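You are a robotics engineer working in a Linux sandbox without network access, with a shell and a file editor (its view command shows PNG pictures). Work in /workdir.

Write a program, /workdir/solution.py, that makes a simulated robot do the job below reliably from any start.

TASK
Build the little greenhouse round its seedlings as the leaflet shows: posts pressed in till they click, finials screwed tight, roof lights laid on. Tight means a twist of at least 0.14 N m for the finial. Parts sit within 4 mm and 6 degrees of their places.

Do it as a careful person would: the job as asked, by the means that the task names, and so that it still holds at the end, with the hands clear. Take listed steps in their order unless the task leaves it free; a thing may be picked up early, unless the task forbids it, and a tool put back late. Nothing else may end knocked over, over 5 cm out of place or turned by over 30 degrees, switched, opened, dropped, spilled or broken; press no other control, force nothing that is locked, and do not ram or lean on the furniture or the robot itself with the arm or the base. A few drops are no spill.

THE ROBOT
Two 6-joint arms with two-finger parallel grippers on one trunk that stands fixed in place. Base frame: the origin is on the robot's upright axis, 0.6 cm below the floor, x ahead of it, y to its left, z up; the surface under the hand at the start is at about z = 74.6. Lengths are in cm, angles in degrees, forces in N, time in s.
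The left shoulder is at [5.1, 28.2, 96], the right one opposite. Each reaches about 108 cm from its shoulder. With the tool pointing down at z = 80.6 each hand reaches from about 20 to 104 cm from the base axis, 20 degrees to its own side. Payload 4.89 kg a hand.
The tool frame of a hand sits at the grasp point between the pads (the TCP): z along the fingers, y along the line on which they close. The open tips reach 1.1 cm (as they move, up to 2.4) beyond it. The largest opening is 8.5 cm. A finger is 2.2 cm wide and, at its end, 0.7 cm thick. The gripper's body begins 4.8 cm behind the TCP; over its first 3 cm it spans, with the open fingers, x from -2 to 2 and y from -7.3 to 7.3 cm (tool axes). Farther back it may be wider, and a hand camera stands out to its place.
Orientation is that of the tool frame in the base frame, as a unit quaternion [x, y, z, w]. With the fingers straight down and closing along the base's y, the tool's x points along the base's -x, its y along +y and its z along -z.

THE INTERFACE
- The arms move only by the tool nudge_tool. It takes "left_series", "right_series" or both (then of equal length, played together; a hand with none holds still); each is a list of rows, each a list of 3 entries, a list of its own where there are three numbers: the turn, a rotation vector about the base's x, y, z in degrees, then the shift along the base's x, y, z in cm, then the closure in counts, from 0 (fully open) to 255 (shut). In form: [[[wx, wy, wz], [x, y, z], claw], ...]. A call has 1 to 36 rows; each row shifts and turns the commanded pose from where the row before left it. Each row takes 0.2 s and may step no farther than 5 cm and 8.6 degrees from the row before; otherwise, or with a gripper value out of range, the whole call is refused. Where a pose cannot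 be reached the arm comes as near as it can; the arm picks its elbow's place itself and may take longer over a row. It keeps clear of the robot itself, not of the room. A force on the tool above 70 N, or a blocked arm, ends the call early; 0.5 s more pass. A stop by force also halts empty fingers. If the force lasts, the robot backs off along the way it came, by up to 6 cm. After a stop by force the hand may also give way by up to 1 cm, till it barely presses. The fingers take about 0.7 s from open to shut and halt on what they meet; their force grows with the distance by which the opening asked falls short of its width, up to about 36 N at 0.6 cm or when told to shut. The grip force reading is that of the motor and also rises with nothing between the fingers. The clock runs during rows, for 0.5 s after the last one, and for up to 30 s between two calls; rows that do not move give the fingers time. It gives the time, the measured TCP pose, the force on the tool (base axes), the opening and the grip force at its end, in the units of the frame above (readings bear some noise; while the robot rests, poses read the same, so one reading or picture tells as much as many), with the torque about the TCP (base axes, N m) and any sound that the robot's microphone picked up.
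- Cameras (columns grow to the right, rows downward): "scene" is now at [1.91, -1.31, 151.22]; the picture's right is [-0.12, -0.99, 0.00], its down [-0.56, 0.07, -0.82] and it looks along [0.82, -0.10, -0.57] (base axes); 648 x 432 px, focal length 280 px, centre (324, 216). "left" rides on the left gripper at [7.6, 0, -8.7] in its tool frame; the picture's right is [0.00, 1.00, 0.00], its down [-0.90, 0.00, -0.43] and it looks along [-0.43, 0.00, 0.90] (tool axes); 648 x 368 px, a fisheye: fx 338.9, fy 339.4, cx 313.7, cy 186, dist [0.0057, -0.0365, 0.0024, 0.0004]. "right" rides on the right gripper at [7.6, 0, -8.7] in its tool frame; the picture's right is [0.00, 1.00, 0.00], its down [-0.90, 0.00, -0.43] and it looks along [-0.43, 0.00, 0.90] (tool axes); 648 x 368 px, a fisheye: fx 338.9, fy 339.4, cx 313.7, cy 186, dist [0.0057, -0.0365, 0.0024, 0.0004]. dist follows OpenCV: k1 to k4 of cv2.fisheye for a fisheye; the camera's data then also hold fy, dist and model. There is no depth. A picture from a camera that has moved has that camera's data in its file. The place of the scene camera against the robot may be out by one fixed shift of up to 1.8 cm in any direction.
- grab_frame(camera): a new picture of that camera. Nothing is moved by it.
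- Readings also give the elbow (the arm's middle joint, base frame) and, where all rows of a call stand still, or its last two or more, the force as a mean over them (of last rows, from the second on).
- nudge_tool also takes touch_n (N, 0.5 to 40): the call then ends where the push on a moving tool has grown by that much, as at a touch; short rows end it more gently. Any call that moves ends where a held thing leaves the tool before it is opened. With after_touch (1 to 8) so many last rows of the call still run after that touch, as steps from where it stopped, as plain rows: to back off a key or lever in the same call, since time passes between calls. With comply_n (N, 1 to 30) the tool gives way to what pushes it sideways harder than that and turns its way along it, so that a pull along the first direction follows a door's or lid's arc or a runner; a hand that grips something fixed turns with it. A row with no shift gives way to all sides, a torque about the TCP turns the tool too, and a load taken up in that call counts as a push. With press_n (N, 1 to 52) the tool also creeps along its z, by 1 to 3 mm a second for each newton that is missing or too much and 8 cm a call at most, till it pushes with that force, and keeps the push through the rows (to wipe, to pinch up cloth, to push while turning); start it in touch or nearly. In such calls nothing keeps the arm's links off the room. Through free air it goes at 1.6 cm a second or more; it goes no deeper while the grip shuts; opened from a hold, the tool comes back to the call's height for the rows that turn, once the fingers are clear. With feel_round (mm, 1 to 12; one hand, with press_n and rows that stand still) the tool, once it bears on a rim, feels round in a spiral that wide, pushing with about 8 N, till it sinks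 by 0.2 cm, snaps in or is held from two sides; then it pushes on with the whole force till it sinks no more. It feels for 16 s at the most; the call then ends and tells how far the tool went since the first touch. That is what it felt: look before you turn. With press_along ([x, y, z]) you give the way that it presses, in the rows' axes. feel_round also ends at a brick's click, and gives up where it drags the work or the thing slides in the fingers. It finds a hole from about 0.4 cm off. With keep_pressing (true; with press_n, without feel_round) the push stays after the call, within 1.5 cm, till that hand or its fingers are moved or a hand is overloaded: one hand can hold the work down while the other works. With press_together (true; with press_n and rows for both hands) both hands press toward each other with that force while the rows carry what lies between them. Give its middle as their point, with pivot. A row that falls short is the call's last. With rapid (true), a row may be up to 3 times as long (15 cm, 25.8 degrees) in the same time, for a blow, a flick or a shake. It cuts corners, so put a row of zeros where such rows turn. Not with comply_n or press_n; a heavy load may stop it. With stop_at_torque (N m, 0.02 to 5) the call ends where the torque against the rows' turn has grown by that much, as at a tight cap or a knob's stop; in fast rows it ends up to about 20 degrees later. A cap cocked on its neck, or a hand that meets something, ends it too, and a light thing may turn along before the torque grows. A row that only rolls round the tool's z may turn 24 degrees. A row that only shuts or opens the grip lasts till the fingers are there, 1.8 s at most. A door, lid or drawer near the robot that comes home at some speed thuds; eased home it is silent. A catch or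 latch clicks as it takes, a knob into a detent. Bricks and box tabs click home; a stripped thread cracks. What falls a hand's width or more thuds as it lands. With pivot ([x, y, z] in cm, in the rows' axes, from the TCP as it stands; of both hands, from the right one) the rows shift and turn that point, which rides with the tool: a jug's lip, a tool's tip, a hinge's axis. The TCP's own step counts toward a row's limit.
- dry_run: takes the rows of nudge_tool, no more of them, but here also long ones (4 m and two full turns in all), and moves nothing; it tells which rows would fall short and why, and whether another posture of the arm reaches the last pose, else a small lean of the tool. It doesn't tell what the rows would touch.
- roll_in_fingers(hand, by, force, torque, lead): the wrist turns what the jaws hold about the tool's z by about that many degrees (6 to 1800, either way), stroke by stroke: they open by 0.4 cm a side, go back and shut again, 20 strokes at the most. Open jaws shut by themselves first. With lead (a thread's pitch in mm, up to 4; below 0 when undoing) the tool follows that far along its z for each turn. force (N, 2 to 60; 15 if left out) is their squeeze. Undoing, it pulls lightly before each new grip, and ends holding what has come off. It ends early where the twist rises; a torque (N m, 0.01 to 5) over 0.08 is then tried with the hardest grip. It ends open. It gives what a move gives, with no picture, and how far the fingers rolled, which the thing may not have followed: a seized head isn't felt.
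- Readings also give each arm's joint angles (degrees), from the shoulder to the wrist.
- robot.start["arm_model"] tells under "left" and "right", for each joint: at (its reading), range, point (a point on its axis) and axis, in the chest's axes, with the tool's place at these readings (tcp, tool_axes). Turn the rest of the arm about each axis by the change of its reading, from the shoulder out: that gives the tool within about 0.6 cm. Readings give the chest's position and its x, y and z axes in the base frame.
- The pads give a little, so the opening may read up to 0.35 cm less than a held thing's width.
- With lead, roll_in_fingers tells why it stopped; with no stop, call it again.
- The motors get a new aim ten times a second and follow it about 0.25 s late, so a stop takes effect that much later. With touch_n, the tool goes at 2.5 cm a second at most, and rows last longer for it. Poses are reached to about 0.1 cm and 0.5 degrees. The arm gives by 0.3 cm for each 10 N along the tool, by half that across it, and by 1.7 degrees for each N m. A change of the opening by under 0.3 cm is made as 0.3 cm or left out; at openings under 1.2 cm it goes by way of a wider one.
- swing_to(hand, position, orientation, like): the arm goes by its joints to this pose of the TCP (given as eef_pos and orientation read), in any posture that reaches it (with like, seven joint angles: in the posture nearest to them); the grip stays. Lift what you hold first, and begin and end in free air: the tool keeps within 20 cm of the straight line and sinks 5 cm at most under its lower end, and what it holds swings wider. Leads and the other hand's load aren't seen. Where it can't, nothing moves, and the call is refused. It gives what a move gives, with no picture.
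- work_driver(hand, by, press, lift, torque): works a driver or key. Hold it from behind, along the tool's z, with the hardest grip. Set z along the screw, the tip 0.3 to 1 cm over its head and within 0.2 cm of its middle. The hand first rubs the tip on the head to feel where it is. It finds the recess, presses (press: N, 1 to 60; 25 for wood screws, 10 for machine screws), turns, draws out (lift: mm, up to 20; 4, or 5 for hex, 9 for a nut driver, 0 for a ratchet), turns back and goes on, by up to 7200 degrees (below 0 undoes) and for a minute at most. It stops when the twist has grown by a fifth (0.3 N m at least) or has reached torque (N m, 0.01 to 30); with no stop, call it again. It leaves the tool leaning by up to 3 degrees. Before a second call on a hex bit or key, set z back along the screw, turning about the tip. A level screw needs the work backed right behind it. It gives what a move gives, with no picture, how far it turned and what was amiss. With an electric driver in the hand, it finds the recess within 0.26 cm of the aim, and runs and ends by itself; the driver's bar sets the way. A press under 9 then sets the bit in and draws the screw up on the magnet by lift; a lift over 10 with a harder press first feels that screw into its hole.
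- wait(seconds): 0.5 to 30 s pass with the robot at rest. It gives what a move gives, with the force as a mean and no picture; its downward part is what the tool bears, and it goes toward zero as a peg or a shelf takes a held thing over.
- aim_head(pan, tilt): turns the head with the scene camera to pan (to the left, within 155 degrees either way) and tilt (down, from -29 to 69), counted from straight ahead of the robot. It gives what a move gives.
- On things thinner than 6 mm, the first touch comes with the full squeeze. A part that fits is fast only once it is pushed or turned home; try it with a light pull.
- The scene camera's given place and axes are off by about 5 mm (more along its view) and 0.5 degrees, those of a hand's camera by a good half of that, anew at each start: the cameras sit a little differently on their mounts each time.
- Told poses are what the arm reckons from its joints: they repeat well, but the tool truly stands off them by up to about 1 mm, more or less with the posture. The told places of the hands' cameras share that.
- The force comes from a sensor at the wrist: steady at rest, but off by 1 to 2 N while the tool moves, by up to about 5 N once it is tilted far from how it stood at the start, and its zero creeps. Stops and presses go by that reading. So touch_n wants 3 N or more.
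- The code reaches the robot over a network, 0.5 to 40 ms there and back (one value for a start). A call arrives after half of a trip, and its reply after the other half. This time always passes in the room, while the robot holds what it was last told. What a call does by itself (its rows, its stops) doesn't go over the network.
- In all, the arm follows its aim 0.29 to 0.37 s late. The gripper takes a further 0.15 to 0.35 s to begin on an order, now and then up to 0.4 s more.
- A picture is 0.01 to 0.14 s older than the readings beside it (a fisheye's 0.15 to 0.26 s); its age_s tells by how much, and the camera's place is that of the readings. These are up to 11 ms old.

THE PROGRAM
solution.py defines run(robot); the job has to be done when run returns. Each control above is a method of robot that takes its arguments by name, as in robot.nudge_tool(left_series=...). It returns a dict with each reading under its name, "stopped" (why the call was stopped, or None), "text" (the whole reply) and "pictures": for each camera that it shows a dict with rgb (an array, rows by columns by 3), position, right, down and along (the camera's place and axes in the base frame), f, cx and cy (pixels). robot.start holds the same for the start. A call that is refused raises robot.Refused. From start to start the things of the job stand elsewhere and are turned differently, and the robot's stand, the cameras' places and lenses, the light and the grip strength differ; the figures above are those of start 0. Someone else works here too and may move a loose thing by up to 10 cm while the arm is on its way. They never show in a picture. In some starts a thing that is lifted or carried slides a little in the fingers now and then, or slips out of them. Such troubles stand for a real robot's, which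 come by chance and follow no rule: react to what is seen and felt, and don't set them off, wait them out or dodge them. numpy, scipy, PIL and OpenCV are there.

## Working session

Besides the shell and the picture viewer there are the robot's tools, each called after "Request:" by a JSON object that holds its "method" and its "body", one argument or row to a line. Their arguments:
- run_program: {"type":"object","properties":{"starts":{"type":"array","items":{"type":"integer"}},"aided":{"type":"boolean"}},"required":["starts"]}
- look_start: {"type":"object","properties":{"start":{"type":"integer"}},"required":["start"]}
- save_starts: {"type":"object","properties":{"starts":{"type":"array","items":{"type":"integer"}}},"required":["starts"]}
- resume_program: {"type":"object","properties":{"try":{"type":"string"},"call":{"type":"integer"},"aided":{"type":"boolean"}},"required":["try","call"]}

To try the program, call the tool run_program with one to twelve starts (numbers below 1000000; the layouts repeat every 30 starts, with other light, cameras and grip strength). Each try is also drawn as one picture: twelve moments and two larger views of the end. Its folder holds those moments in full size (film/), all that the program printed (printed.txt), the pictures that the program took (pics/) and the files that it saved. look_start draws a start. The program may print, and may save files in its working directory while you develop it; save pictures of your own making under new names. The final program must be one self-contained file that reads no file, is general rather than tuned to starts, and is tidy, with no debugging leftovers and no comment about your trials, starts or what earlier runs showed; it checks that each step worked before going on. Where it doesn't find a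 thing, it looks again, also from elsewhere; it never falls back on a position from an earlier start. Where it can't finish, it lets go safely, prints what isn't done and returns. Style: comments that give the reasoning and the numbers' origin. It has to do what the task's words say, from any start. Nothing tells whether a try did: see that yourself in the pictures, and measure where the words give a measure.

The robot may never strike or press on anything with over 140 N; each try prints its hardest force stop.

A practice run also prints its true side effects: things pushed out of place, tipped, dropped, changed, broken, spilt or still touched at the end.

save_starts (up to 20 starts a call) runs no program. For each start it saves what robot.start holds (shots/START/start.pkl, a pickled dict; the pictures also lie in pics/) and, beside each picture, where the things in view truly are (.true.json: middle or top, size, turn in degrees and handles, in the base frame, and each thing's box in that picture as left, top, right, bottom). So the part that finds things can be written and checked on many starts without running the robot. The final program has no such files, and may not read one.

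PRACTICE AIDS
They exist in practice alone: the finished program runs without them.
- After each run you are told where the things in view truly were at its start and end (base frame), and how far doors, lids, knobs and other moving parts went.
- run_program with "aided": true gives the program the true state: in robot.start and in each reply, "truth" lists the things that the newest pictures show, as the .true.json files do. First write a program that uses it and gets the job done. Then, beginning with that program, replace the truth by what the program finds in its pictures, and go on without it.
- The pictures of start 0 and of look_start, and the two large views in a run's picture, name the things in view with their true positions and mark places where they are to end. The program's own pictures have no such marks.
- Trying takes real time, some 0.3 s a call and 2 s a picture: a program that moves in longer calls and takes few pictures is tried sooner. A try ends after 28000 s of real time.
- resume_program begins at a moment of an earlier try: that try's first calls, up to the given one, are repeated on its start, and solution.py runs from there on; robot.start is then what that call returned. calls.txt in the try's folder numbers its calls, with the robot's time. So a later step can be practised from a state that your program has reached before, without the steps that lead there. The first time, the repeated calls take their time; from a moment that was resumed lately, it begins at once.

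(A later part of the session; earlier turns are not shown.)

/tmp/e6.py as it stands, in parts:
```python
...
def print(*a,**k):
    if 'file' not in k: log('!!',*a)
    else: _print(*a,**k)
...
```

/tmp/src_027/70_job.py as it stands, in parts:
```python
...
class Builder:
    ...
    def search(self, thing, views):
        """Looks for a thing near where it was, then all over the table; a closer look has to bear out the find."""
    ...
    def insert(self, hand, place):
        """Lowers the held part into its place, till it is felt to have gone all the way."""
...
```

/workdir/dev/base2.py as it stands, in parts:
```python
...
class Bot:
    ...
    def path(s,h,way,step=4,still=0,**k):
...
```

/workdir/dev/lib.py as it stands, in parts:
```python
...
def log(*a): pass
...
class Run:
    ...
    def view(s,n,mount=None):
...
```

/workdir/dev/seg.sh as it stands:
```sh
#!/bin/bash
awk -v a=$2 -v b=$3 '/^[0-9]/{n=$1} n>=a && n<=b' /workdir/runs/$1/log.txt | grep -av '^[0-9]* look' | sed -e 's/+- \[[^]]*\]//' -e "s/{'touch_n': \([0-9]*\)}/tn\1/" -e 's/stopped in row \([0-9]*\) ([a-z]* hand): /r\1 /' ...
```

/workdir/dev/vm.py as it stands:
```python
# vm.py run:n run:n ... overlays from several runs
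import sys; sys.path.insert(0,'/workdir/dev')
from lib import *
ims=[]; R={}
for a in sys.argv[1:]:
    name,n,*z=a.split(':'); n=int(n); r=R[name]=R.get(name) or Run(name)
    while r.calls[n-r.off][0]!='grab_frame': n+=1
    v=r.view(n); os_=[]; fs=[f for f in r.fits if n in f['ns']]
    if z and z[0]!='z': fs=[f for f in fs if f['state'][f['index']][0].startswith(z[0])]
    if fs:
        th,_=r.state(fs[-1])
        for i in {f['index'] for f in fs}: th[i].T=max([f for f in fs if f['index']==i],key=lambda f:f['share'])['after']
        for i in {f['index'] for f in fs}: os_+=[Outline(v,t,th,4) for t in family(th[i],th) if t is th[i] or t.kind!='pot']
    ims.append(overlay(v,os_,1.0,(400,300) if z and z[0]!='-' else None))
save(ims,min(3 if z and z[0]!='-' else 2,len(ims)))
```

```bash
cd /workdir && for f in runs/027_start*; do echo $f $(grep -a 'let_go *plinth' $f/log.txt | sed 's/.* \([0-9.]*\) *\].*/\1/' | cut -c2-) '|' $(grep -a 'grasp finial\|grasp gable' $f/log.txt | head -1| sed 's/.* \([0-9.]*\) *\].*/\1/');  echo '    ' $(grep -a '^gauge' $f/log.txt | awk '{printf "%s%.2f ", substr($2,1,1), $NF}'); done
```

```text
runs/027_start210 3.44 3.51 3.54 3.57 3.58 3.63 3.64 3.66 3.62 3.62 3.65 3.58 3.58 3.58 3.64 | 73.62
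     p-0.12 p-0.09 p-0.09 p-0.07 l0.21 l0.15 l0.14 s-0.05 s-0.03 g0.03 g-0.04 b-0.06 f-0.07 f-0.44
runs/027_start217 4.41 4.42 4.45 4.46 4.46 4.46 4.46 4.46 4.47 4.53 4.55 4.51 4.51 4.48 4.48 4.48 4.52 | 74.53
     p-0.17 p-0.01 p0.02 p-0.04 l0.02 l0.06 s0.16 s0.05 g0.20 g0.07 b0.06 f-0.19
runs/027_start227 2.91 2.97 2.99 3.02 3.04 3.05 3.05 3.05 3.05 3.05 3.06 3.07 | 73.04
     p-0.27 p-0.15 p0.00 p0.01 l0.11 l0.12 s0.01 s-0.25
runs/027_start242 3.73 3.79 3.82 3.83 3.86 3.88 3.88 3.88 3.88 3.88 3.88 3.83 3.84 3.89 3.88 3.87 3.84 3.84 3.84 3.92 | 73.84
     p-0.10 p-0.13 p-0.14 p-0.07 l-0.14 l-0.09 s0.07 g-0.03 g0.03 b-0.08 f-0.18 f-0.22
runs/027_start244 4.39 4.42 4.38 4.38 4.42 4.43 4.43 4.43 4.43 4.43 4.44 4.48 4.47 4.44 4.45 4.45 4.45 4.46 | 74.45
     p-0.05 p-0.04 p-0.17 p-0.13 l-0.00 l-0.05 s0.14 s-0.16 g0.09 g-0.08 b-0.02 f-0.31
runs/027_start245 3.03 3.04 3.05 3.08 3.11 3.11 3.11 3.11 3.11 3.11 3.12 3.12 3.14 3.08 3.08 | 73.11
     p-0.11 p-0.04 p-0.14 p-0.13 l-0.13 l-0.11 s0.02 s-0.07 g0.06 g0.16 g0.33 b0.13
runs/027_start246 3.03 3.09 3.12 3.16 3.18 3.17 3.12 3.13 3.14 3.08 3.09 3.09 3.09 3.18 | 73.08
     p-0.33 p-0.29 p-0.23 p-0.16 l-0.30 l-0.21 s-0.07 s0.02 g0.03 g0.03 b0.00 f-0.22 f-0.17
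runs/027_start249 3.95 3.95 3.96 3.96 3.95 3.95 3.95 3.95 3.95 3.95 3.92 3.91 3.96 3.98 3.96 3.94 3.94 3.94 3.94 3.98 | 73.96
     p-0.09 p0.12 p-0.15 p-0.09 l0.09 l0.07 s0.11 s0.05 g0.10 g0.14 b0.02 f-0.18 f-0.17
runs/027_start252 3.63 3.67 3.76 3.84 3.84 4.07 4.07 4.07 | 73.83
     p-0.29 p-0.31 p-0.37 p-0.31 p-0.38 p-0.42 p-0.32 p-0.36 p-0.36 p-0.42 p-0.43 p-0.35 p-0.35 p-0.40 p-0.34 p-0.33
runs/027_start253 3.69 3.71 3.73 3.74 3.74 3.74 3.74 3.74 3.74 3.74 3.79 3.83 3.82 3.83 3.82 3.81 3.83 3.83 3.83 | 73.77
     p0.03 p-0.11 p-0.10 p-0.14 l-0.10 l0.01 l-0.18 s-0.04 s-0.19 g-0.05 g-0.06 b-0.12 f-0.05 f-0.23
runs/027_start255 4.51 4.54 4.59 4.59 4.56 4.48 4.45 4.45 4.46 4.48 4.46 4.46 4.46 4.42 |
     p-0.34 p-0.20 p-0.12 p-0.16 l-0.06 l0.10 s-0.05 s0.12 g0.04 g0.10 b0.05 f-0.06 f-0.03
runs/027_start259 4.46 4.48 4.52 4.54 4.55 4.55 4.55 4.55 4.55 4.52 4.47 4.44 4.45 4.42 4.42 4.41 4.41 4.41 4.45 | 74.47
     p-0.25 p-0.14 p-0.25 p-0.15 l-0.16 l-0.05 s-0.11 s0.03 g0.11 g0.09 b0.04 f-0.19 f-0.20
```

```bash
cd /workdir && grep -a 'plinth' runs/027_start252/log.txt | sed -n 1,60p | sed -e 's/+- \[[^]]*\]//' -e 's/  */ /g' | cut -c1-120
```

```text
## checkpoint 22 place_plinth
>> slide plinth[81.89 1.97 73.83] plinth[81.89 1.97 73.83] [71.89 1.97 73.83]|5
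>> grasp plinth[81.89 1.97 73.83] right tilt 0 cost 0.1
 fit 71 plinth [ 0.06 0.08 0. 0. 0. -0.1 ] share 0.87/0.87 of 266
 fit 73 plinth [-0.01 -0.01 -0.06 0. 0. -0.04] share 0.94/0.93 of 262
>> find_again plinth[71.82 1.98 73.63]
 fit 82 plinth [ 0.27 -0.07 0. 0. 0. 0.12] share 0.83/0.79 of 976
 fit 96 plinth [-0.03 0. 0. 0. 0. -0.14] share 0.79/0.74 of 201
 fit 98 plinth [ 0.02 -0. 0. 0. 0. -0.09] share 0.81/0.71 of 190
>> let_go plinth[72.07 1.91 73.63]
 fit 105 plinth [ 0.13 -0.03 0.05 0. 0. 0.61] share 0.93/0.92 of 286
 fit 130 plinth [-0.08 0.2 0. 0. 0. -0.34] share 0.66/0.59 of 161
 fit 130 plinth [-0.08 0.2 0. 0. 0. -0.34] share 0.66/0.58 of 161
 fit 132 plinth [-0.11 -0.15 0. 0. 0. -0.17] share 0.59/0.58 of 153
 fit 132 plinth [ 0. -0.01 0. 0. 0. 0.1 ] share 0.54/0.46 of 161
>> let_go plinth[72.01 1.92 73.67]
 fit 139 plinth [0.05 0.05 0.08 0. 0. 0.32] share 0.94/0.88 of 239
 fit 149 plinth [ 0.02 0. 0. 0. 0. -0.15] share 0.74/0.68 of 136
 fit 149 plinth [ 0.02 0. 0. 0. 0. -0.15] share 0.74/0.68 of 136
 fit 151 plinth [-0.01 -0.02 0. 0. 0. -0.04] share 0.74/0.59 of 112
 fit 151 plinth [-0.01 -0.02 0. 0. 0. -0.05] share 0.74/0.59 of 112
>> let_go plinth[72.07 1.96 73.76]
 fit 158 plinth [-0.05 -0.13 0.08 0. 0. 0.14] share 0.85/0.76 of 233
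 fit 169 plinth [ 0.06 0.16 0. 0. 0. -0.05] share 0.95/0.91 of 123
 fit 171 plinth [ 0.01 -0. 0. 0. 0. 0.06] share 0.94/0.86 of 100
>> let_go plinth[72.1 1.98 73.84]
 fit 178 plinth [-0.04 -0.07 0.01 0. 0. 0.07] share 0.98/0.97 of 135
 fit 188 plinth [ 0.06 0.04 0. 0. 0. -0.01] share 0.69/0.54 of 101
 fit 188 plinth [ 0.06 0.04 0. 0. 0. -0.01] share 0.69/0.53 of 101
 fit 190 plinth [-0.05 -0.02 0. 0. 0. 0.12] share 0.58/0.50 of 98
 fit 190 plinth [-0.05 -0.02 0. 0. 0. 0.13] share 0.58/0.49 of 98
>> let_go plinth[72.07 1.92 73.84]
 fit 199 plinth [-0.1 -0.12 0. 0. 0. -0.11] share 0.71/0.72 of 120
 fit 199 plinth [-0.11 -0.2 0.23 0. 0. -0.04] share 0.88/0.77 of 118
 fit 210 plinth [ 0.03 0.13 0. 0. 0. -0.15] share 0.91/0.80 of 84
 fit 214 plinth [-0.02 -0. 0. 0. 0. -0.39] share 0.83/0.76 of 74
>> let_go plinth[71.96 1.85 74.07]
 fit 233 plinth [0.07 0.18 0. 0. 0. 0.25] share 0.80/0.77 of 136
 fit 237 plinth [-0.09 0.02 0. 0. 0. 0.06] share 0.76/0.68 of 126
 fit 237 plinth [-0.09 0.03 0. 0. 0. 0.04] share 0.75/0.62 of 126
>> let_go plinth[71.95 2.06 74.07]
 fit 255 plinth [-0.02 -0.11 0. 0. 0. 0.17] share 0.81/0.69 of 131
 fit 259 plinth [ 0.05 -0.03 0. 0. 0. 0.16] share 0.79/0.71 of 104
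 fit 270 plinth [ 0.03 0. 0. 0. 0. -0.1 ] share 0.87/0.84 of 124
 fit 274 plinth [-0.05 0.01 0. 0. 0. -0.07] share 0.80/0.67 of 113
 fit 283 plinth [-0.03 0.01 0. 0. 0. -0.08] share 0.92/0.88 of 108
 fit 287 plinth [ 0.02 -0.05 0. 0. 0. 0.17] share 0.67/0.47 of 115
 fit 287 plinth [ 0.02 -0.05 0. 0. 0. 0.18] share 0.67/0.46 of 115
 fit 318 plinth [ 0.06 0.04 0. 0. 0. -0.18] share 0.93/0.91 of 134
 fit 322 plinth [-0.02 -0.05 0. 0. 0. 0.28] share 0.75/0.59 of 101
 fit 322 plinth [-0.02 -0.05 0. 0. 0. 0.29] share 0.75/0.58 of 101
>> let_go plinth[71.98 1.89 74.07]
 fit 394 plinth [-0.21 0.31 0. 0. 0. -0.64] share 0.70/0.59 of 159
 fit 394 plinth [-0.22 0.31 0. 0. 0. -0.65] share 0.70/0.55 of 159
 fit 398 plinth [-0.1 0.08 0. 0. 0. 0.34] share 0.73/0.60 of 127
 fit 398 plinth [-0.11 0.08 0. 0. 0. 0.36] share 0.72/0.58 of 127
 fit 406 plinth [ 0.12 -0.03 0. 0. 0. -0.38] share 0.61/0.45 of 135
 fit 406 plinth [ 0.13 -0.04 0. 0. 0. -0.41] share 0.63/0.48 of 135
 fit 410 plinth [-0.15 0.09 0. 0. 0. 0.36] share 0.60/0.41 of 123
 fit 410 plinth [-0.15 0.11 0. 0. 0. 0.42] share 0.60/0.38 of 124
```

```bash
cd /workdir && dev/seg.sh 027_start227 385 445 190 | cut -c1-140
```

```text
 fit 385 short pane held [0.05 -0.01 0.03 0.04 1.32 0.03] 0.52/0.35 of 56
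 fit 385 short pane held [0.01 -0. 0.02 0.04 0.74 0.01] 0.66/0.37 of 44
 fit 385 short pane held [0.04 0. 0.03 0.02 0.97 0.01] 0.62/0.37 of 45
 fit 385 short pane held [-0.07 0.01 0.01 0.03 0.09 0.01] 0.58/0.39 of 42
 fit 385 short pane held [-0.24 -0.01 -0.01 0.04 -0.76 0.14] 0.70/0.70 of 45
 fit 385 short pane held [-0.39 -0.02 0.25 0.09 -0.54 0.19] 0.75/0.66 of 51
 fit 385 plinth [-0. -0.05 0. 0. 0. 0.21] 0.85/0.83 of 490
386 r 3 [0.11 -0.7 -1.57] 255 p [71.48 -13.04 96.54] F [0.7 0.5 -0.1] w 0.41
387 r 15 [-0.02 -0.04 -2.1 ] 255 tn4 p [71.46 -13.05 94.78] F [0.2 0.0 1.2] w 0.41 r15 TOUCH
gauge short pane -0.2505446263540557
388 r 2 [0.12 0.9 0.34] 255 p [71.62 -12.22 95.24] F [2.9 -3.0 2.4] w 0.41
 fit 389 short pane held [-0.02 -0.01 0. -0.01 -0.56 -0.02] 0.41/0.38 of 51
 fit 389 short pane held [-0.32 -0.05 0. 0.02 -3.58 0.32] 0.61/0.54 of 50
 fit 389 plinth [0.03 0.01 0. 0. 0. 0.11] 0.86/0.85 of 444
390 r 1 [0.29 0.32 -0.37] 255 p [71.94 -11.98 95.43] F [-0.7 -6.9 13.7] w 0.43
391 r 1 [-0.03 0.08 -0.56] 255 p [71.89 -12.01 94.98] F [-2.6 -9.0 17.5] w 0.43
392 r 1 [0.02 0.11 -0.11] 255 p [71.98 -11.89 94.76] F [-1.7 -9.1 15.4] w 0.43
393 r 1 [-0.07 -0.01 0.11] 255 p [71.89 -11.93 94.75] F [-0.7 -10.1 12.9] w 0.48
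394 r 2 [-0.37 -0.24 0.26] 255 p [71.49 -12.1 94.38] F [2.5 -4.8 0.2] w 0.43
395 r 1 [0.04 -0.07 -0.02] 255 tn4 p [71.52 -12.12 94.35] F [1.6 -3.5 -0.9] w 0.43
396 r 2 [-0.21 -0.21 0.01] 255 p [71.28 -12.23 94.46] F [3.0 -1.8 0.6] w 0.41
397 r 6 [0.55 0.27 -0.49] 255 tn4 p [71.49 -12.04 94.38] F [2.5 -1.2 0.8] w 0.41 r5 TOUCH
398 r 6 [0.43 0.14 -0.71] 255 tn4 p [71.6 -12.07 94.46] F [2.1 0.1 2.5] w 0.41 r3 TOUCH
height 10.03010044270269
399 r 4 [0.29 0.17 3.01] 255 p [71.7 -11.88 97.26] F [0.7 0.1 -0.4] w 0.41
 fit 400 short pane held [0.13 -0.03 0.03 -0.01 6.43 -0.06] 0.69/0.61 of 68
 fit 400 short pane held [-0.11 -0.01 0.02 -0.08 -1.53 -0.1 ] 0.72/0.69 of 51
 fit 400 short pane held [-0.12 0.01 0.03 -0.09 -1.56 -0.08] 0.59/0.38 of 51
 fit 400 short pane held [-0.12 0. 0.04 -0.07 -1.07 -0.09] 0.64/0.39 of 44
 fit 400 short pane held [-0.13 0.02 0.04 -0.07 -1.01 -0.06] 0.61/0.39 of 45
 fit 400 short pane held [0.39 -0.04 0.33 -0.38 0.37 -0.01] 0.64/0.58 of 62
 fit 400 plinth [0.02 0.32 0. 0. 0. 1.12] 0.80/0.81 of 446
401 r 3 [-0.57 -1.16 -1.11] 255 p [71.18 -13.07 96.23] F [0.0 0.1 0.0] w 0.41
402 r 14 [-0.03 0.02 -2.08] 255 tn4 p [71.16 -13.07 94.12] F [0.2 0.0 0.1] w 0.41
403 r 2 [0.09 0.95 0.99] 255 p [71.21 -12.1 95.13] F [0.4 -0.5 -0.4] w 0.41
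 fit 404 short pane held [0.19 0. 0. 0.01 5.31 0.06] 0.58/0.52 of 67
 fit 404 short pane held [0.15 -0. 0. 0.01 6.44 0.27] 0.72/0.55 of 73
 fit 404 plinth [0.01 0.04 0. 0. 0. -0.07] 0.85/0.82 of 453
405 r 1 [0.05 -0. -0.17] 255 p [71.26 -12.13 94.89] F [0.1 0.1 -0.2] w 0.41
406 r 1 [0. 0.03 0.07] 255 p [71.26 -12.04 95.0] F [0.2 -0.2 0.0] w 0.41
407 r 2 [-0.38 -0.35 0.05] 255 p [70.91 -12.41 95.06] F [0.3 0.3 -0.1] w 0.41
408 r 5 [-0.03 0.02 -0.66] 255 tn4 p [70.84 -12.39 94.43] F [0.2 0.2 0.0] w 0.41
409 r 2 [-0.17 -0.16 -0.03] 255 p [70.69 -12.59 94.39] F [-0.2 0.2 -0.1] w 0.41
410 r 5 [0.5 0.43 -0.33] 255 tn4 p [71.1 -12.2 94.06] F [0.2 -0.2 0.7] w 0.41 r5 TOUCH
411 r 3 [0.17 0.1 -0.3 ] 255 tn4 p [71.14 -12.19 94.08] F [0.2 -0.3 0.1] w 0.41 r3 TOUCH
412 r 19 [0.2 0.08 -9.02] 255 tn8 p [71.2 -12.17 94.05] F [0.3 0.3 0.0] w 0.41 r3 TOUCH
height 9.495243386244454
413 r 35 [0.15 0.06 -10.29] 255 tn10 p [71.1 -12.21 93.97] F [0.2 -0.2 2.1] w 0.41 r4 TOUCH
height 9.430909359143797
414 r 4 [0.14 0.11 3.59] 255 p [71.24 -12.09 97.51] F [0.1 0.0 -0.7] w 0.41
 fit 415 short pane held [0.2 -0.01 0.07 -0. 5.31 0.05] 0.61/0.60 of 70
 fit 415 short pane held [-0. -0. 0.02 -0. 0.17 0.01] 0.51/0.07 of 50
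 fit 415 short pane held [-0. 0. 0.02 0.01 0.95 -0.02] 0.48/0.08 of 43
 fit 415 short pane held [-0. 0.01 0.02 0. 0.65 -0.03] 0.50/0.08 of 45
 fit 415 short pane held [-0. 0.02 0.03 -0. 0.74 -0.05] 0.42/0.08 of 44
 fit 415 short pane held [0.25 -0.01 0.16 -0.05 3.92 0.18] 0.60/0.45 of 73
 fit 415 plinth [0.02 0.02 0. 0. 0. -0.15] 0.88/0.84 of 480
416 r 3 [-0.09 -0.91 -1.38] 255 p [71.12 -12.98 96.19] F [0.3 0.1 -0.2] w 0.41
417 r 14 [0.04 -0.02 -2.06] 255 tn4 p [71.18 -13.01 94.06] F [-0.1 0.1 -0.4] w 0.41
418 r 2 [0.09 0.94 1.03] 255 p [71.22 -12.08 95.09] F [0.2 0.1 -0.4] w 0.41
 fit 419 short pane held [0.24 -0.01 0. -0.04 5.19 0.04] 0.67/0.60 of 71
 fit 419 short pane held [0.23 -0.01 0. -0.2 5.57 0.14] 0.66/0.56 of 71
 fit 419 plinth [0.03 -0.01 0. 0. 0. 0.08] 0.89/0.88 of 457
420 r 1 [0.04 -0.04 -0.14] 255 p [71.32 -12.09 94.94] F [0.6 0.2 -0.8] w 0.41
421 r 1 [-0.06 -0.03 0.01] 255 p [71.21 -12.09 94.93] F [0.3 0.2 -0.5] w 0.41
422 r 1 [0.05 -0.03 0.02] 255 p [71.26 -12.17 94.93] F [0.1 0.1 -0.1] w 0.41
423 r 1 [0. 0.05 0.02] 255 p [71.29 -12.07 95.0] F [0.1 0.5 -0.3] w 0.41
424 r 2 [-0.41 -0.33 0.04] 255 p [70.88 -12.42 94.99] F [0.5 -0.1 -0.4] w 0.41
425 r 4 [0. 0.02 -0.6 ] 255 tn4 p [70.89 -12.42 94.41] F [0.5 -0.4 0.0] w 0.41
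426 r 2 [-0.22 -0.14 -0.02] 255 p [70.65 -12.57 94.41] F [0.4 -0.1 -0.4] w 0.41
427 r 6 [0.54 0.39 -0.36] 255 tn4 p [71.16 -12.18 94.17] F [-0.3 -1.5 3.2] w 0.41
428 r 3 [0.11 0.06 -0.42] 255 tn4 p [71.19 -12.16 94.16] F [0.2 -0.2 0.7] w 0.41 r3 TOUCH
429 r 19 [0.15 0.03 -9.11] 255 tn8 p [71.16 -12.19 94.11] F [0.0 0.2 -0.1] w 0.41 r3 TOUCH
height 9.553419632537924
430 r 35 [0.19 0.06 -10.36] 255 tn10 p [71.14 -12.21 94.01] F [-0.3 -0.1 1.2] w 0.41 r4 TOUCH
height 9.461111057150191
431 r 4 [0.1 0.09 3.54] 255 p [71.26 -12.07 97.5] F [0.3 0.2 -0.4] w 0.41
!! the short pane does not go in; trying again
432 wait r 0 {'seconds': 0.5} p [71.27 -12.07 97.5] F [0.7 0.2 -0.6] w 0.41
>> put_down [89.53 2.84 73.72]|63 pane rack[91.36 1.44 73.12]
433 r 25 [17.85 16. -11.63] 255 p [89.03 3.93 85.91] F [-0.5 -0.4 0.5] w 0.41
434 r 1 [0.09 -0. -0.54] 255 p [89.22 3.89 85.44] F [-0.8 -0.1 0.3] w 0.41
435 r 1 [-0.1 0.04 -0.07] 255 p [89.07 3.99 85.3] F [-0.9 -0.4 0.4] w 0.41
436 r 6 [1.45 0.71 -1.93] 255 tn4 p [89.16 4.0 85.27] F [-0.4 -0.3 0.9] w 0.41 r3 TOUCH
437 r 2 [0. 0. 0.] 255 {'press_n': 8 'feel_round': 3 'press_along': [0 0 -1]} p [88.88 4.17 83.67] F [-0.7 -0.2 1.6] w 0.41 the right tool w
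438 r 2 [0. 0. 0.5] 255 p [88.86 4.19 84.16] F [-0.4 -0.5 -0.4] w 0.41
439 r 14 [0. 0. -2.8] 255 tn6 p [88.87 4.21 83.68] F [-0.6 -0.1 1.0] w 0.41 r6 TOUCH
>> let_go pane rack[91.36 1.44 73.12]
440 r 1 [0. 0. 0.] 213 p [88.87 4.21 83.68] F [-0.6 -0.1 0.5] w 1.39
441 r 5 [-0.52 -0.29 4.5 ] 213 p [88.4 3.9 88.09] F [-0.5 -0.2 -0.2] w 1.39
>> install short pane [9.8 0. 2.4]|90
>> grasp short pane[89.53 2.84 73.72] right tilt 10 cost 4.3
442 r 25 [-0.23 -3.27 3.28] 201 p [88.14 0.6 91.48] F [-0.4 0.3 0.3] w 1.8
 fit 443 short pane [-0.18 0.06 0. -0.16 -0.44 -0.53] 0.17/0.26 of 126
 fit 443 short pane [-0.66 -0.66 0. 1.55 -0.75 -0.61] 0.41/0.47 of 139
!! the short pane is not where it was; trying again
>> find_again short pane[89.53 2.84 73.72]
444 r 21 [-50.14 -32.6 14.52] 201 p [37.94 -31.91 106.04] F [-0.2 0.0 -0.3] w 1.8
445 l 18 [42.85 -29.01 0.17] 0 p [80.89 2.98 106.1] F [0.7 -0.4 -0.4] w 8.52
```

```bash
cd /workdir && dev/seg.sh 027_start227 374 384 190 | cut -c1-140; cat dev/vf.py; python dev/vm.py 027_start227:385:short 027_start227:389:short 027_start227:400:short 027_start227:404:short 027_start227:415:short 027_start227:419:short
```

```text
374 l 21 [-43.01 42.51 3.23] 0 p [37.99 31.92 105.94] F [1.0 0.3 0.0] w 8.52
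375 r 22 [52.21 36.07 -14.59] 201 p [90.18 4.1 91.38] F [-0.9 -0.6 0.8] w 1.8
 fit 376 short pane [0.04 0.14 0. 0.09 -0.07 0.27] 1.00/1.00 of 89
377 r 2 [0.14 0.22 -3.49] 201 p [90.31 4.31 87.89] F [-0.9 -0.2 1.2] w 1.8
 fit 378 short pane [0.12 0.28 0. -0.7 0.41 0.02] 0.91/0.90 of 83
379 r 2 [-0.15 0.21 -0.03] 201 p [90.17 4.58 87.86] F [-0.4 -0.7 0.9] w 1.8
380 r 12 [0.33 0.13 -4.5 ] 201 tn4 p [90.51 4.62 83.44] F [-0.3 -0.4 0.9] w 1.8
381 r 1 [-0.01 0.09 -0.08] 201 p [90.52 4.74 83.35] F [-0.4 -0.5 1.3] w 1.8
382 r 1 [0. 0. 0.] 255 p [90.52 4.74 83.35] F [-0.6 -0.3 0.9] w 0.41
383 r 5 [-0.04 -0.15 4.53] 255 p [90.49 4.6 87.83] F [-0.4 -0.4 -0.2] w 0.41
>> insert [9.8 0. 2.4]|90
384 r 25 [-19.2 -16.91 10.2 ] 255 p [71.33 -12.38 98.01] F [0.4 0.1 0.5] w 0.41
# vf.py run:n:kind : every fit of that kind in that picture, before and after
import sys; sys.path.insert(0,'/workdir/dev')
from lib import *
ims=[]
for a in sys.argv[1:]:
    name,n,kind=a.split(':'); n=int(n); r=Run(name); v=r.view(n)
    fs=[f for f in r.fits if n in f['ns'] and f['state'][f['index']][0].startswith(kind)]
    th,p=r.state(fs[0]); ims.append(overlay(v,[Outline(v,p,th,4)],1,(330,420)))
    p.T=max(fs,key=lambda f:f['share'])['after']; ims.append(overlay(v,[Outline(v,p,th,4)],1,(330,420)))
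    print(a,fs[0]['mount'][:3,3],turn_of(fs[0]['mount']))
save(ims,4)
```

View /workdir/view/m.png

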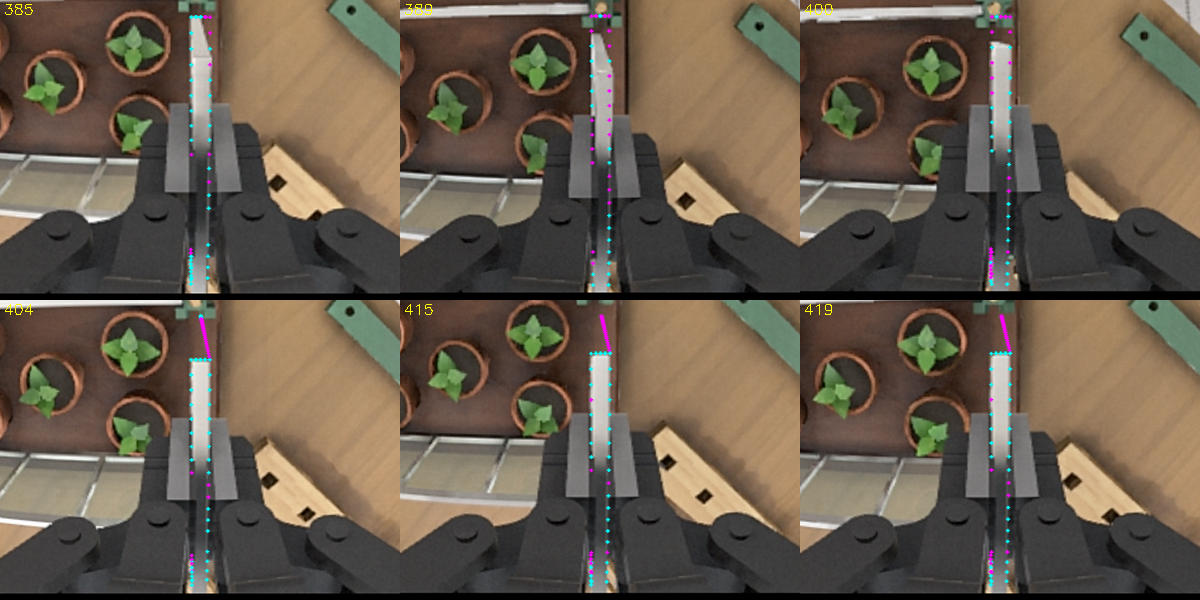

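```bash
cd /workdir && python dev/vf.py 027_start227:385:short 027_start227:389:short 027_start227:378:short 027_start227:376:short
```

```text
027_start227:385:short [-0.232 -0.27   0.122] [ 0.11   0.117 -0.098]
027_start227:389:short [-0.232 -0.27   0.122] [ 0.11   0.117 -0.098]
027_start227:378:short [-0.232 -0.27   0.122] [ 0.11   0.117 -0.098]
027_start227:376:short [-0.232 -0.27   0.122] [ 0.11   0.117 -0.098]
```

View /workdir/view/m.png

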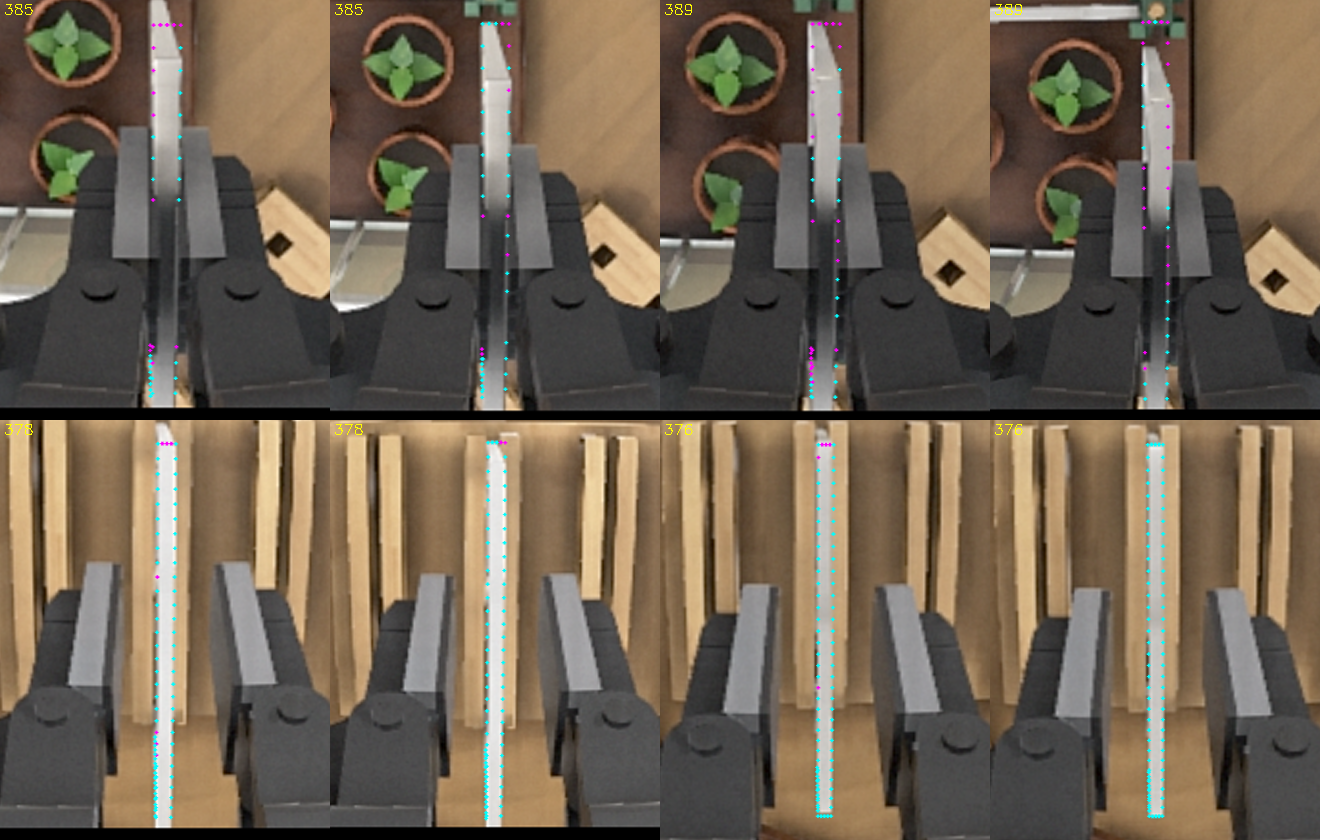

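```bash
cd /workdir && cat src/30_edges.py | sed -n 45,175p; sed -n 60,110p dev/lib.py; cat dev/wrap.py | head -70
```

```text
        return np.concatenate([unit(offsets) * np.sin(angle), np.cos(angle)], -1) @ self.T[:3, :3].T

    def light(self, points):
        """The log brightness at these points."""
        return ndimage.map_coordinates(self.image[..., 0], self.project(points).T[::-1], order=1, mode='nearest') / TRUST[0]

    def shows(self, pixels, border=4):
        """The lens leaves the picture's corners black beyond about 330 px from its centre."""
        size = np.array(self.rgb.shape[1::-1])
        return ((pixels > border) & (pixels < size - 1 - border)).all(-1) & (norm(pixels - self.centre, axis=-1) < 320)


class Outline:
    """The visible outline of a thing in a view, and how the picture's colour changes across it."""

    STEP = 0.5      # px between the samples across an edge

    def __init__(self, view, thing, things, reach):
        self.view, self.thing, self.reach = view, thing, reach
        T, edges = thing.T, thing.shape.edges
        sight = edges[:, :3] - apply(inv(T), view.T[:3, 3])
        normals = edges[:, 6:12].reshape(-1, 2, 3)
        facing = -dot(unit(sight)[:, None], normals)
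        low, high, sharp = facing.min(1), facing.max(1), dot(normals[:, 0], normals[:, 1]) < 0.7
        away = normals[np.arange(len(edges)), facing.argmin(1)]
        # An outer face seen at a glancing angle mirrors the table, so there the outline is the edge before it.
        outer = (away @ thing.shape.corners.T).max(1) < dot(away, edges[:, :3]) + 0.45
        glancing = outer & sharp & (low >= 0) & (low < 0.25) & (high > 0.5)
        keep = (glancing | (low < 0) & (high > 0.12 * sharp)) & view.shows(view.project(apply(T, edges[:, :3])))
        edges, sight, glancing = edges[keep], sight[keep], glancing[keep]
        out = unit(np.cross(sight, edges[:, 3:6]))
        out *= np.sign(dot(out, away[keep]))[:, None]
        # One ray grazes the edge, to see if it is hidden; two pass 1.7 px to either side of it.
        rays = np.vstack([unit(unit(sight) + k * out) for k in (1e-4, -0.005, 0.005)]) @ T[:3, :3].T
        depth, paint = (a.reshape(3, -1) for a in cast([view.fingers, *things], view.T[:3, 3], rays))
        paint[2, glancing & (paint[2] == paint[1])] = 0
        step = SHADES[paint[1]] - SHADES[paint[2]]
        keep = ((depth[0] > norm(sight, axis=1) - np.where(paint[0] == 0, 0.6, 0.1)) & (paint[1] == edges[:, 12])
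                & (norm(step, axis=1) > 0.12) & (paint[1] < VAGUE) & (paint[2] <= VAGUE))
        self.points, self.paints, step = edges[keep, :3], paint[1:, keep].T, step[keep]
        self.pixels = view.project(apply(T, self.points))
        along = unit(view.project(apply(T, self.points + 0.01 * edges[keep, 3:6])) - self.pixels)
        across = view.project(apply(T, self.points + 0.01 * out[keep])) - self.pixels
        self.across = unit(across - along * dot(across, along)[:, None])
        self.steps = np.arange(-reach, reach + 0.1, self.STEP)
        self.contrast = np.zeros((len(self.points), len(self.steps)))
        if len(self.points):
            wider = np.arange(-reach - 1, reach + 1.1, self.STEP)
            line = self.pixels[:, None] + self.across[:, None] * wider[:, None]
            colour = sum(cv2.remap(view.image, (line + k * along[:, None]).astype(np.float32), None,
                                   cv2.INTER_LINEAR, borderMode=cv2.BORDER_REPLICATE) for k in (-1, 0, 1)) / 3
            inside = dot(colour, (step / dot(step, step)[:, None])[:, None])
            self.contrast = inside[:, :-4] - inside[:, 4:]      # share of the expected step, over 2 px
        # Every crest of the contrast is a place where the edge may be.
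        before, at, after = self.contrast[:, :-2], self.contrast[:, 1:-1], self.contrast[:, 2:]
        crest = (at > before) & (at >= after)
        self.places = self.steps[1:-1] + crest * self.STEP / 2 * (before - after) / np.minimum(before - 2 * at + after, -1e-9)
        self.strength = crest * ramp(at, 0.08, 0.4)

    def offsets(self):
        """How far the modelled outline has moved outward since the picture was sampled, in px."""
        return dot(self.view.project(apply(self.thing.T, self.points)) - self.pixels, self.across)


def align(pairs, things, place, spread):
    """Fits the parameters of place(x), which are expected within `spread` of 0, so that the outlines of
    the (view, thing) pairs fall on edges."""
    # A last parameter lets the outlines swell by about half a pixel, as blur makes bright things do.
    spread = np.array(spread, float)
    x, random = np.zeros(len(spread) + 1), np.random.default_rng(0)
    prior = np.eye(len(x))
    for reach, tolerances in ((20, (2.5, 1.5, 1)), (4, (1, 0.8, 0.8))):
        place(x[:-1] * spread)
        outlines = [Outline(view, thing, things, reach) for view, thing in pairs]
        places = np.vstack([o.places for o in outlines])
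        strength = np.vstack([o.strength for o in outlines])
        if len(places) < 8:
            place(0 * spread)
            return Fit(0 * spread, spread, 0, outlines)
        slopes = np.full((len(places), len(x)), 0.5)
        for k in np.arange(len(spread)):
            place((x + 0.01 * prior[k])[:-1] * spread)
            slopes[:, k] = np.concatenate([o.offsets() for o in outlines]) / 0.01
        # The few points on a short edge may tell as much as the many on a long one.
        leverage = dot(slopes @ inv(slopes.T @ slopes + prior), slopes)
        leverage /= leverage.sum()
        rows, move, x[-1] = np.arange(len(places)), 0 * x, 0
        if reach > 4:
            # Neighbouring edges are easily mistaken, so first draw many poses and keep the best.
            for scale, blur in ((1, 4), (0.4, 3), (0.15, 2)):
                bell = np.exp(-0.5 * (np.arange(-3 * blur, 3 * blur + 1) / blur) ** 2)
                support = np.exp(ndimage.grey_dilation(np.log(strength + 1e-6), structure=np.log(bell)[None]))
                draws = move + scale * np.vstack([0 * x, random.normal(size=(600, len(x)))])
                columns = np.rint((draws @ slopes.T + reach) / Outline.STEP - 1).astype(int)
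                score = support[rows, np.clip(columns, 0, support.shape[1] - 1)] @ leverage
                move = draws[np.argmax(score - 0.004 * dot(draws, draws))]
        for tolerance in np.repeat(tolerances, 2):
            misses = places - (slopes @ move)[:, None]
            weights = strength * np.exp(-0.5 * (misses / tolerance) ** 2)
            best = weights.argmax(1)
            weight = weights[rows, best]
            information = slopes.T @ (slopes * weight[:, None]) + prior
            move = np.linalg.solve(information, slopes.T @ (weight * places[rows, best]) - x)
        x += move
    place(x[:-1] * spread)
    found = weight > 0.15
    fit = Fit(x[:-1] * spread, np.sqrt(np.diag(inv(information)))[:-1] * spread, leverage @ found, outlines)
    fit.weakest = np.min((found @ slopes ** 2 + 5) / ((slopes ** 2).sum(0) + 5))
    return fit


class Fit:
    def __init__(self, change, doubt, share, outlines):
        self.change, self.doubt, self.share, self.outlines = change, doubt, share, outlines
        self.weakest = 0
        self.count = sum(len(o.points) for o in outlines)


def refit(thing, views, things, spread, about=None):
    """Corrects the pose of a thing, with all that rides on it. `spread` holds three shifts and three
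    turns, in the axes of the pose `about` (by default the base's, at the thing's origin)."""
    start = thing.T
    about = pose(start[:3, 3]) if about is None else about
    rest = inv(about) @ start

    def place(x):
        thing.T = about @ pose(x[:3], x[3:]) @ rest

    riders = [t for t in family(thing, things) if t is thing or t.kind != 'pot']     # pots sit loosely
    return align([(view, t) for view in views for t in riders], things, place, spread)

    for p in P*s+off: cv2.circle(im,(int(p[0]*16),int(p[1]*16)),16,(0,255,255),-1,cv2.LINE_AA,4)
    cv2.putText(im,getattr(v,'name',''),(3,14),0,.5,(255,255,0),1)
    return im
def ortho(v,T,xr,yr,res):
    X,Y=np.meshgrid(np.arange(xr[0],xr[1],res),np.arange(yr[1],yr[0],-res))
    uv=v.project(apply(T,np.stack([X,Y,0*X],-1))).astype(np.float32)
    from vis0 import grid
    return grid(cv2.remap(v.rgb,uv,None,cv2.INTER_CUBIC),xr,yr,res)
NAME={'greenhouse plinth':'plinth','potted seedling':'pot','corner post':'post','ridge beam':'beam'}
def true_things(s):
    tr=truths(s); Z=[t for t in tr if 'plinth' in t['name']][0]['centre'][2]-1.2; things=[]
    for t in tr:
        k=NAME.get(t['name'],t['name'])
        if k in SHAPES: things.append(Thing(k,upright(*t['centre'][:2],Z+{'post':1.7,'long pane':.6,'short pane':.6}.get(k,0),t['yaw']+(90 if k=='gable' else 0))))
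    return Z,things
def rays_of(v,uv):
    m=(np.asarray(uv,float)-v.centre)/v.focal; d=np.hypot(m[...,0],m[...,1])+1e-9; th=d.copy()
    for _ in range(8): th=d/np.polyval(v.lens,th*th)
    return np.concatenate([m*(np.sin(th)/d)[...,None],np.cos(th)[...,None]],-1)@v.T[:3,:3].T
def stream(f):
    out=[]
    with open(f,'rb') as h:
        while True:
            try: out.append(pickle.load(h))
            except EOFError: return out
class Run:
    def __init__(s,name):
        s.dir=sorted(glob.glob(f'/workdir/runs/{name}*'))[0] if not os.path.isdir(f'/workdir/runs/{name}') else f'/workdir/runs/{name}'
        s.calls=stream(s.dir+'/calls.pkl'); s.fits=stream(s.dir+'/fits.pkl')
        first=[int(l.split()[0]) for l in open(s.dir+'/log.txt') if l[0].isdigit()][0]; s.off=first-1
    def reply(s,n): return s.calls[n-s.off][2]
    def view(s,n,mount=None):
        name,k,q=s.calls[n-s.off]; p=dict(q['pictures'][k['camera']]); p['rgb']=cv2.imdecode(p['rgb'],1); c=k['camera']
        m=n
        while c+'_eef_pos' not in s.reply(m): m-=1
        l=s.reply(m)
        if mount is None:
            f=[f for f in s.fits if f['hand']==c]; mount=min(f,key=lambda f:abs(f['n']-n))['mount'] if f else np.eye(4)
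        h=H(c,mount); h.T=pose(l[c+'_eef_pos'],Rotation.from_quat(l[c+'_orientation']).as_rotvec(degrees=True)); h.width=l[c+'_width']
        v=View(p,h); v.name=str(n); return v
    def state(s,f):
        th=[Thing(k,T) for k,T,p in f['state']]
        for t,(k,T,p) in zip(th,f['state']):
            if p is not None: t.attach(th[p])
        return th,th[f['index']]
def scene_of(f):
    d=eval(open(f).read()); sc=Scene(); th=sc.things=[Thing(k,np.array(T)) for k,T,p in d['things']]; sc.table=th[0]
    for t,(k,T,p) in zip(th,d['things']):
        if p and not isinstance(p,str): t.parent=th[p]
    return sc
def plan_view(sc,name='',extra=(),s=6):

# ================= development wrapper (not part of the final program)
import pickle as _pk, base64 as _b64, time as _time, zlib as _z
np.set_printoptions(precision=2,suppress=True,linewidth=200)
_LOG=open('log.txt','w')
def log(*a): print(*a,file=_LOG,flush=True)
class Spy:
    def __init__(s,robot,n=0):
        s._r=robot; s.Refused=robot.Refused; s.n=n; s.start=robot.start; s._f=open('calls.pkl','wb')
        if 'left_eef_pos' not in s.start: s.start=s.wait(seconds=.5)
        _pk.dump(('start',{},{k:v for k,v in s.start.items() if k!='pictures'}),s._f)
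    def __getattr__(s,name):
        def call(**k):
            r=getattr(s._r,name)(**k); s.n+=1; q=dict(r)
            if name=='grab_frame':
                p=dict(r['pictures'][k['camera']]); p['rgb']=cv2.imencode('.png',p['rgb'])[1]; q['pictures']={k['camera']:p}
                r['pictures'][k['camera']]['n']=s.n; log(s.n,'look',k['camera']); s.truth=r.get('truth')
            else:
                q.pop('pictures',None)
                h=k.get('hand') or ('left' if 'left_series' in k else 'right'); rows=k.get(h+'_series',[])
                extra=[x.replace("the force on the tool changed by as much as was asked; the commanded pose now lies on the row's line, as far along as the tool got",'TOUCH').replace("the force on the tool changed by as much as was asked; the commanded pose now lies on the row's line, as far along as th",'TOUCH')[:200] for x in r['text'].split('\n') if not x.startswith(('left_','right_','chest','head','time','left joints','right joints'))]
                log(s.n,name[:5],h[0],len(rows),np.sum([a[1] for a in rows],0) if rows else '',rows[-1][2] if rows else '',{a:b for a,b in k.items() if 'series' not in a and a!='hand'} or '','t',r['time'],'p',r[h+'_eef_pos'],'F',r[h+'_force'],'T',r[h+'_wrist_torque'],'w',r[h+'_width'],*extra)
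            _pk.dump((name,k,q),s._f); s._f.flush()
            return r
        return call
_vi=View.__init__
def _v(self,picture,hand): _vi(self,picture,hand); self.name=str(picture.get('n'))
View.__init__=_v
_refit=refit; _FITS=open('fits.pkl','wb')
def refit(thing,views,things,spread,about=None):
    state=[(t.kind,t.T,things.index(t.parent) if t.parent in things else None) for t in things]
    f=_refit(thing,views,things,spread,about)
    if len(views)<=3:
        v=views[0]; log('   fit',v.name,thing.kind,'held' if isinstance(thing.parent,Hand) else '',f.change,'+-',f.doubt,'share %.2f/%.2f of %d'%(f.share,f.weakest,f.count))
        _pk.dump(dict(n=int(v.name),ns=[int(w.name) for w in views],share=f.share,weakest=f.weakest,change=f.change,state=state,index=things.index(thing),spread=spread,about=about,mount=v.hand.mount,hand=v.hand.name,T=v.fingers.T,width=v.hand.width,after=thing.T),_FITS); _FITS.flush()
    return f
def _trace(cls,name):
    fn=getattr(cls,name)
    def w(self,*a,**k):
        log('>>',name,*[x if isinstance(x,str) else x.kind+str(x.T[:3,3]) if isinstance(x,Thing) else '%s|%.0f'%(x[:3,3],yaw_of(x)) if np.shape(x)==(4,4) else '%s tilt %.0f cost %.1f'%(x.arm,x.grasp.tilt,x.cost) if isinstance(x,Carry) and x.cost<np.inf else '' for x in a])
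        return fn(self,*a,**k)
    setattr(cls,name,w)
for _n in ('survey','find_again','grasp','insert','set_aside','put_down','slide','install','let_go','drag'): _trace(Builder,_n)
def checkpoint(b,name):
    th=b.scene.things; up=lambda t: t.parent.name if isinstance(t.parent,Hand) else th.index(t.parent) if t.parent else None
    d=dict(n=b.hands['left'].robot.n,things=[(t.kind,t.local.tolist(),up(t)) for t in th],busy=b.busy,hands={n:(h.mount.tolist(),h.closure) for n,h in b.hands.items()})
    open('cp_%d.txt'%d['n'],'w').write(repr(d)); log('## checkpoint',b.hands['left'].robot.n,name)
def restore(robot,d):
    b=Builder(Spy(robot,d['n'])); th=b.scene.things=[Thing(k,np.array(T)) for k,T,p in d['things']]; b.scene.table=th[0]; b.house=th[1]; b.busy=d['busy']
    for t,(k,T,p) in zip(th,d['things']):
        if isinstance(p,str): t.parent=b.hands[p]; b.hands[p].load=t
        elif p: t.parent=th[p]
    for n,(m,c) in d['hands'].items(): b.hands[n].mount=np.array(m); b.hands[n].closure=c
    return b
```

```bash
cd /workdir && cat > dev/t44.py <<'E'
# held-pane measurements: chosen change vs. the grip
import sys; sys.path.insert(0,'/workdir/dev')
from lib import *
import re
cases=[]
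for d in sorted(glob.glob('/workdir/runs/02[367]_start*')):
    name=d.split('/')[-1]
    try: r=Run(name)
    except Exception as e: continue
    L=open(d+'/log.txt',errors='ignore').read().split('\n'); cur=None; tilt=0
    for l in L:
        if l.startswith('>> grasp'): tilt=int(re.search(r'tilt (-?\d+)',l).group(1)); kind=l.split('[')[0][9:]
        if l.startswith('>> insert') and 'pane' in kind: cur=dict(run=name,kind=kind,tilt=tilt,ns=[],g=[],h=[]); cases.append(cur)
        elif l.startswith('>> '): cur=None
        if cur is None: continue
        m=re.match(r'\s+fit (\d+) \w+ pane held',l)
        if m and int(m.group(1)) not in cur['ns']: cur['ns'].append(int(m.group(1)))
        if l.startswith('gauge'): cur['g'].append(round(float(l.split()[-1]),2))
        if l.startswith('height'): cur['h'].append(round(float(l.split()[-1]),2))
    for c in cases:
        if c['run']!=name: continue
        c['fits']=[[f for f in r.fits if f['n']==n and 'pane' in f['state'][f['index']][0]] for n in c['ns']]
        c['views']=[r.view(n) for n in c['ns']]
        for v in c['views']: v.image=None
print(len(cases))
for i,c in enumerate(cases):
    a=max(c['fits'][0],key=lambda f:f['share']); b=max(c['fits'][1],key=lambda f:f['share'])
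    if len(c['ns'])>2 or min(a['share'],b['share'])<.7 or max(abs(a['change'][4]),abs(b['change'][4]))>1.5 or abs(c['g'][0] if c['g'] else 1)>.3:
        print(i,c['run'],c['kind'][:5],c['tilt'],c['ns'],a['change'][[0,2,4]].round(2),'%.2f'%a['share'],c['g'],b['change'][[0,4]].round(2),'%.2f'%b['share'],c['h'][-1:])
pickle.dump([{k:v for k,v in c.items() if k not in('views',)} for c in cases],open('/tmp/panes.pkl','wb'))
import collections; print(collections.Counter((c['kind'],c['tilt']) for c in cases))
E
python dev/t44.py
```

```text
134
11 023_start154 short -10 [362, 366, 375, 379] [-0.08 -0.02  0.65] 0.91 [0.12] [-0.15  4.93] 0.93 [-0.08]
15 023_start156 short -10 [374, 378] [-0.17  0.48  0.73] 0.79 [0.01] [-0.01  2.54] 0.96 [0.17]
19 023_start159 short 0 [372, 376] [-0.04 -0.03  1.56] 0.93 [0.0] [ 0.01 -0.3 ] 0.94 [0.22]
27 023_start162 short -10 [378, 382] [ 0.01  0.02 -0.25] 1.00 [0.05] [-0.19  3.38] 0.78 [0.0]
31 023_start163 short 0 [361, 365, 375, 379] [-0.06 -0.03 -0.07] 0.98 [-0.17, -0.08] [-0.08  0.23] 1.00 [0.04]
38 023_start168 short 0 [325, 329, 337, 341] [-0.03 -0.01 -0.28] 0.98 [0.09, -0.02] [-0.01 -0.43] 0.97 [-0.02]
46 026_start210 short -25 [360, 364, 372, 376, 387, 391] [0.03 0.   1.46] 0.97 [-0.13, -0.05, -0.09] [-0.03  0.16] 1.00 [9.9]
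47 026_start210 short -25 [417, 421, 431, 435, 445, 449] [-0.02  0.    0.81] 0.93 [-0.42, 0.42, -0.26] [-0.01 -0.15] 0.92 [8.34]
48 026_start210 short -25 [479, 483, 491, 495, 507, 511] [-0.01  0.    0.84] 0.98 [-0.19, -0.23] [-0.04  0.16] 0.94 [0.55]
49 026_start210 short -25 [538, 542, 556, 560, 572, 576] [-0.04  0.01  0.21] 0.78 [0.02] [0.09 1.05] 0.70 [5.31]
50 026_start210 short -25 [627, 631] [-0.02  0.    0.61] 0.98 [] [-0.01  0.68] 0.98 [0.12]
55 026_start211 short -10 [347, 351] [ 0.01  0.03 -0.08] 0.79 [] [-0.13  1.04] 0.79 [0.04]
73 026_start221 long  10 [354, 358] [-0.02 -0.04 -0.54] 0.95 [0.35] [ 0.   -0.77] 0.96 [0.02]
75 026_start221 short -10 [430, 434, 442, 446] [ 0.06  0.04 -0.21] 0.80 [0.03, -0.1] [0.03 0.1 ] 0.92 [0.29]
78 026_start224 short 0 [302, 306] [-0.07 -0.04  2.51] 0.99 [0.09] [-0.04 -0.46] 0.99 [-0.01]
80 026_start226 long  0 [232, 236] [-0.07 -0.04  4.81] 0.99 [-0.02] [ 0.   -0.35] 1.00 [-0.02]
81 026_start226 long  0 [260, 264] [-0.05 -0.04  3.1 ] 1.00 [-0.0] [-0.   -0.49] 0.99 [-0.0]
88 027_start210 long  0 [317, 321, 335, 339, 352, 356] [ 0.02 -0.    0.49] 1.00 [0.21] [-0.09  5.48] 0.96 [3.13]
96 027_start217 short 0 [425, 429] [-0.07 -0.06  2.28] 0.97 [0.05] [-0.03 -0.64] 0.96 [0.08]
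100 027_start227 short -18 [385, 389, 400, 404, 415, 419] [-0.39  0.25 -0.54] 0.75 [-0.25] [-0.32 -3.58] 0.61 [9.46]
104 027_start242 short -10 [379, 383, 391, 395, 408, 412] [-0.22  0.26 -0.1 ] 0.84 [] [-0.24  0.85] 0.89 [8.13]
105 027_start242 short -10 [445, 449] [-0.02  0.03  3.65] 0.88 [] [0.12 3.08] 0.76 [-0.03]
107 027_start244 long  10 [344, 348] [-0.05 -0.04  3.35] 0.96 [-0.05] [-0. -0.] 0.94 [0.15]
118 027_start249 long  10 [287, 291] [-0.06 -0.04  3.56] 0.79 [0.09] [ 0.01 -0.55] 0.85 [0.08]
122 027_start253 long  10 [270, 274, 284, 288] [-0.02 -0.02 -1.11] 0.99 [-0.1, 0.01] [-0.03  0.92] 0.99 [0.16]
129 027_start255 short -10 [388, 392, 402, 406] [-0.08 -0.02  1.51] 0.78 [0.12] [-0.08  1.64] 0.92 [-0.01]
132 027_start259 short 0 [331, 335] [-0.02 -0.01 -1.51] 0.97 [-0.11] [-0.03  0.38] 0.99 [0.14]
Counter({('long pane', 0): 41, ('short pane', 0): 35, ('long pane', 10): 24, ('short pane', 10): 13, ('short pane', -10): 13, ('short pane', -25): 7, ('short pane', -18): 1})
```

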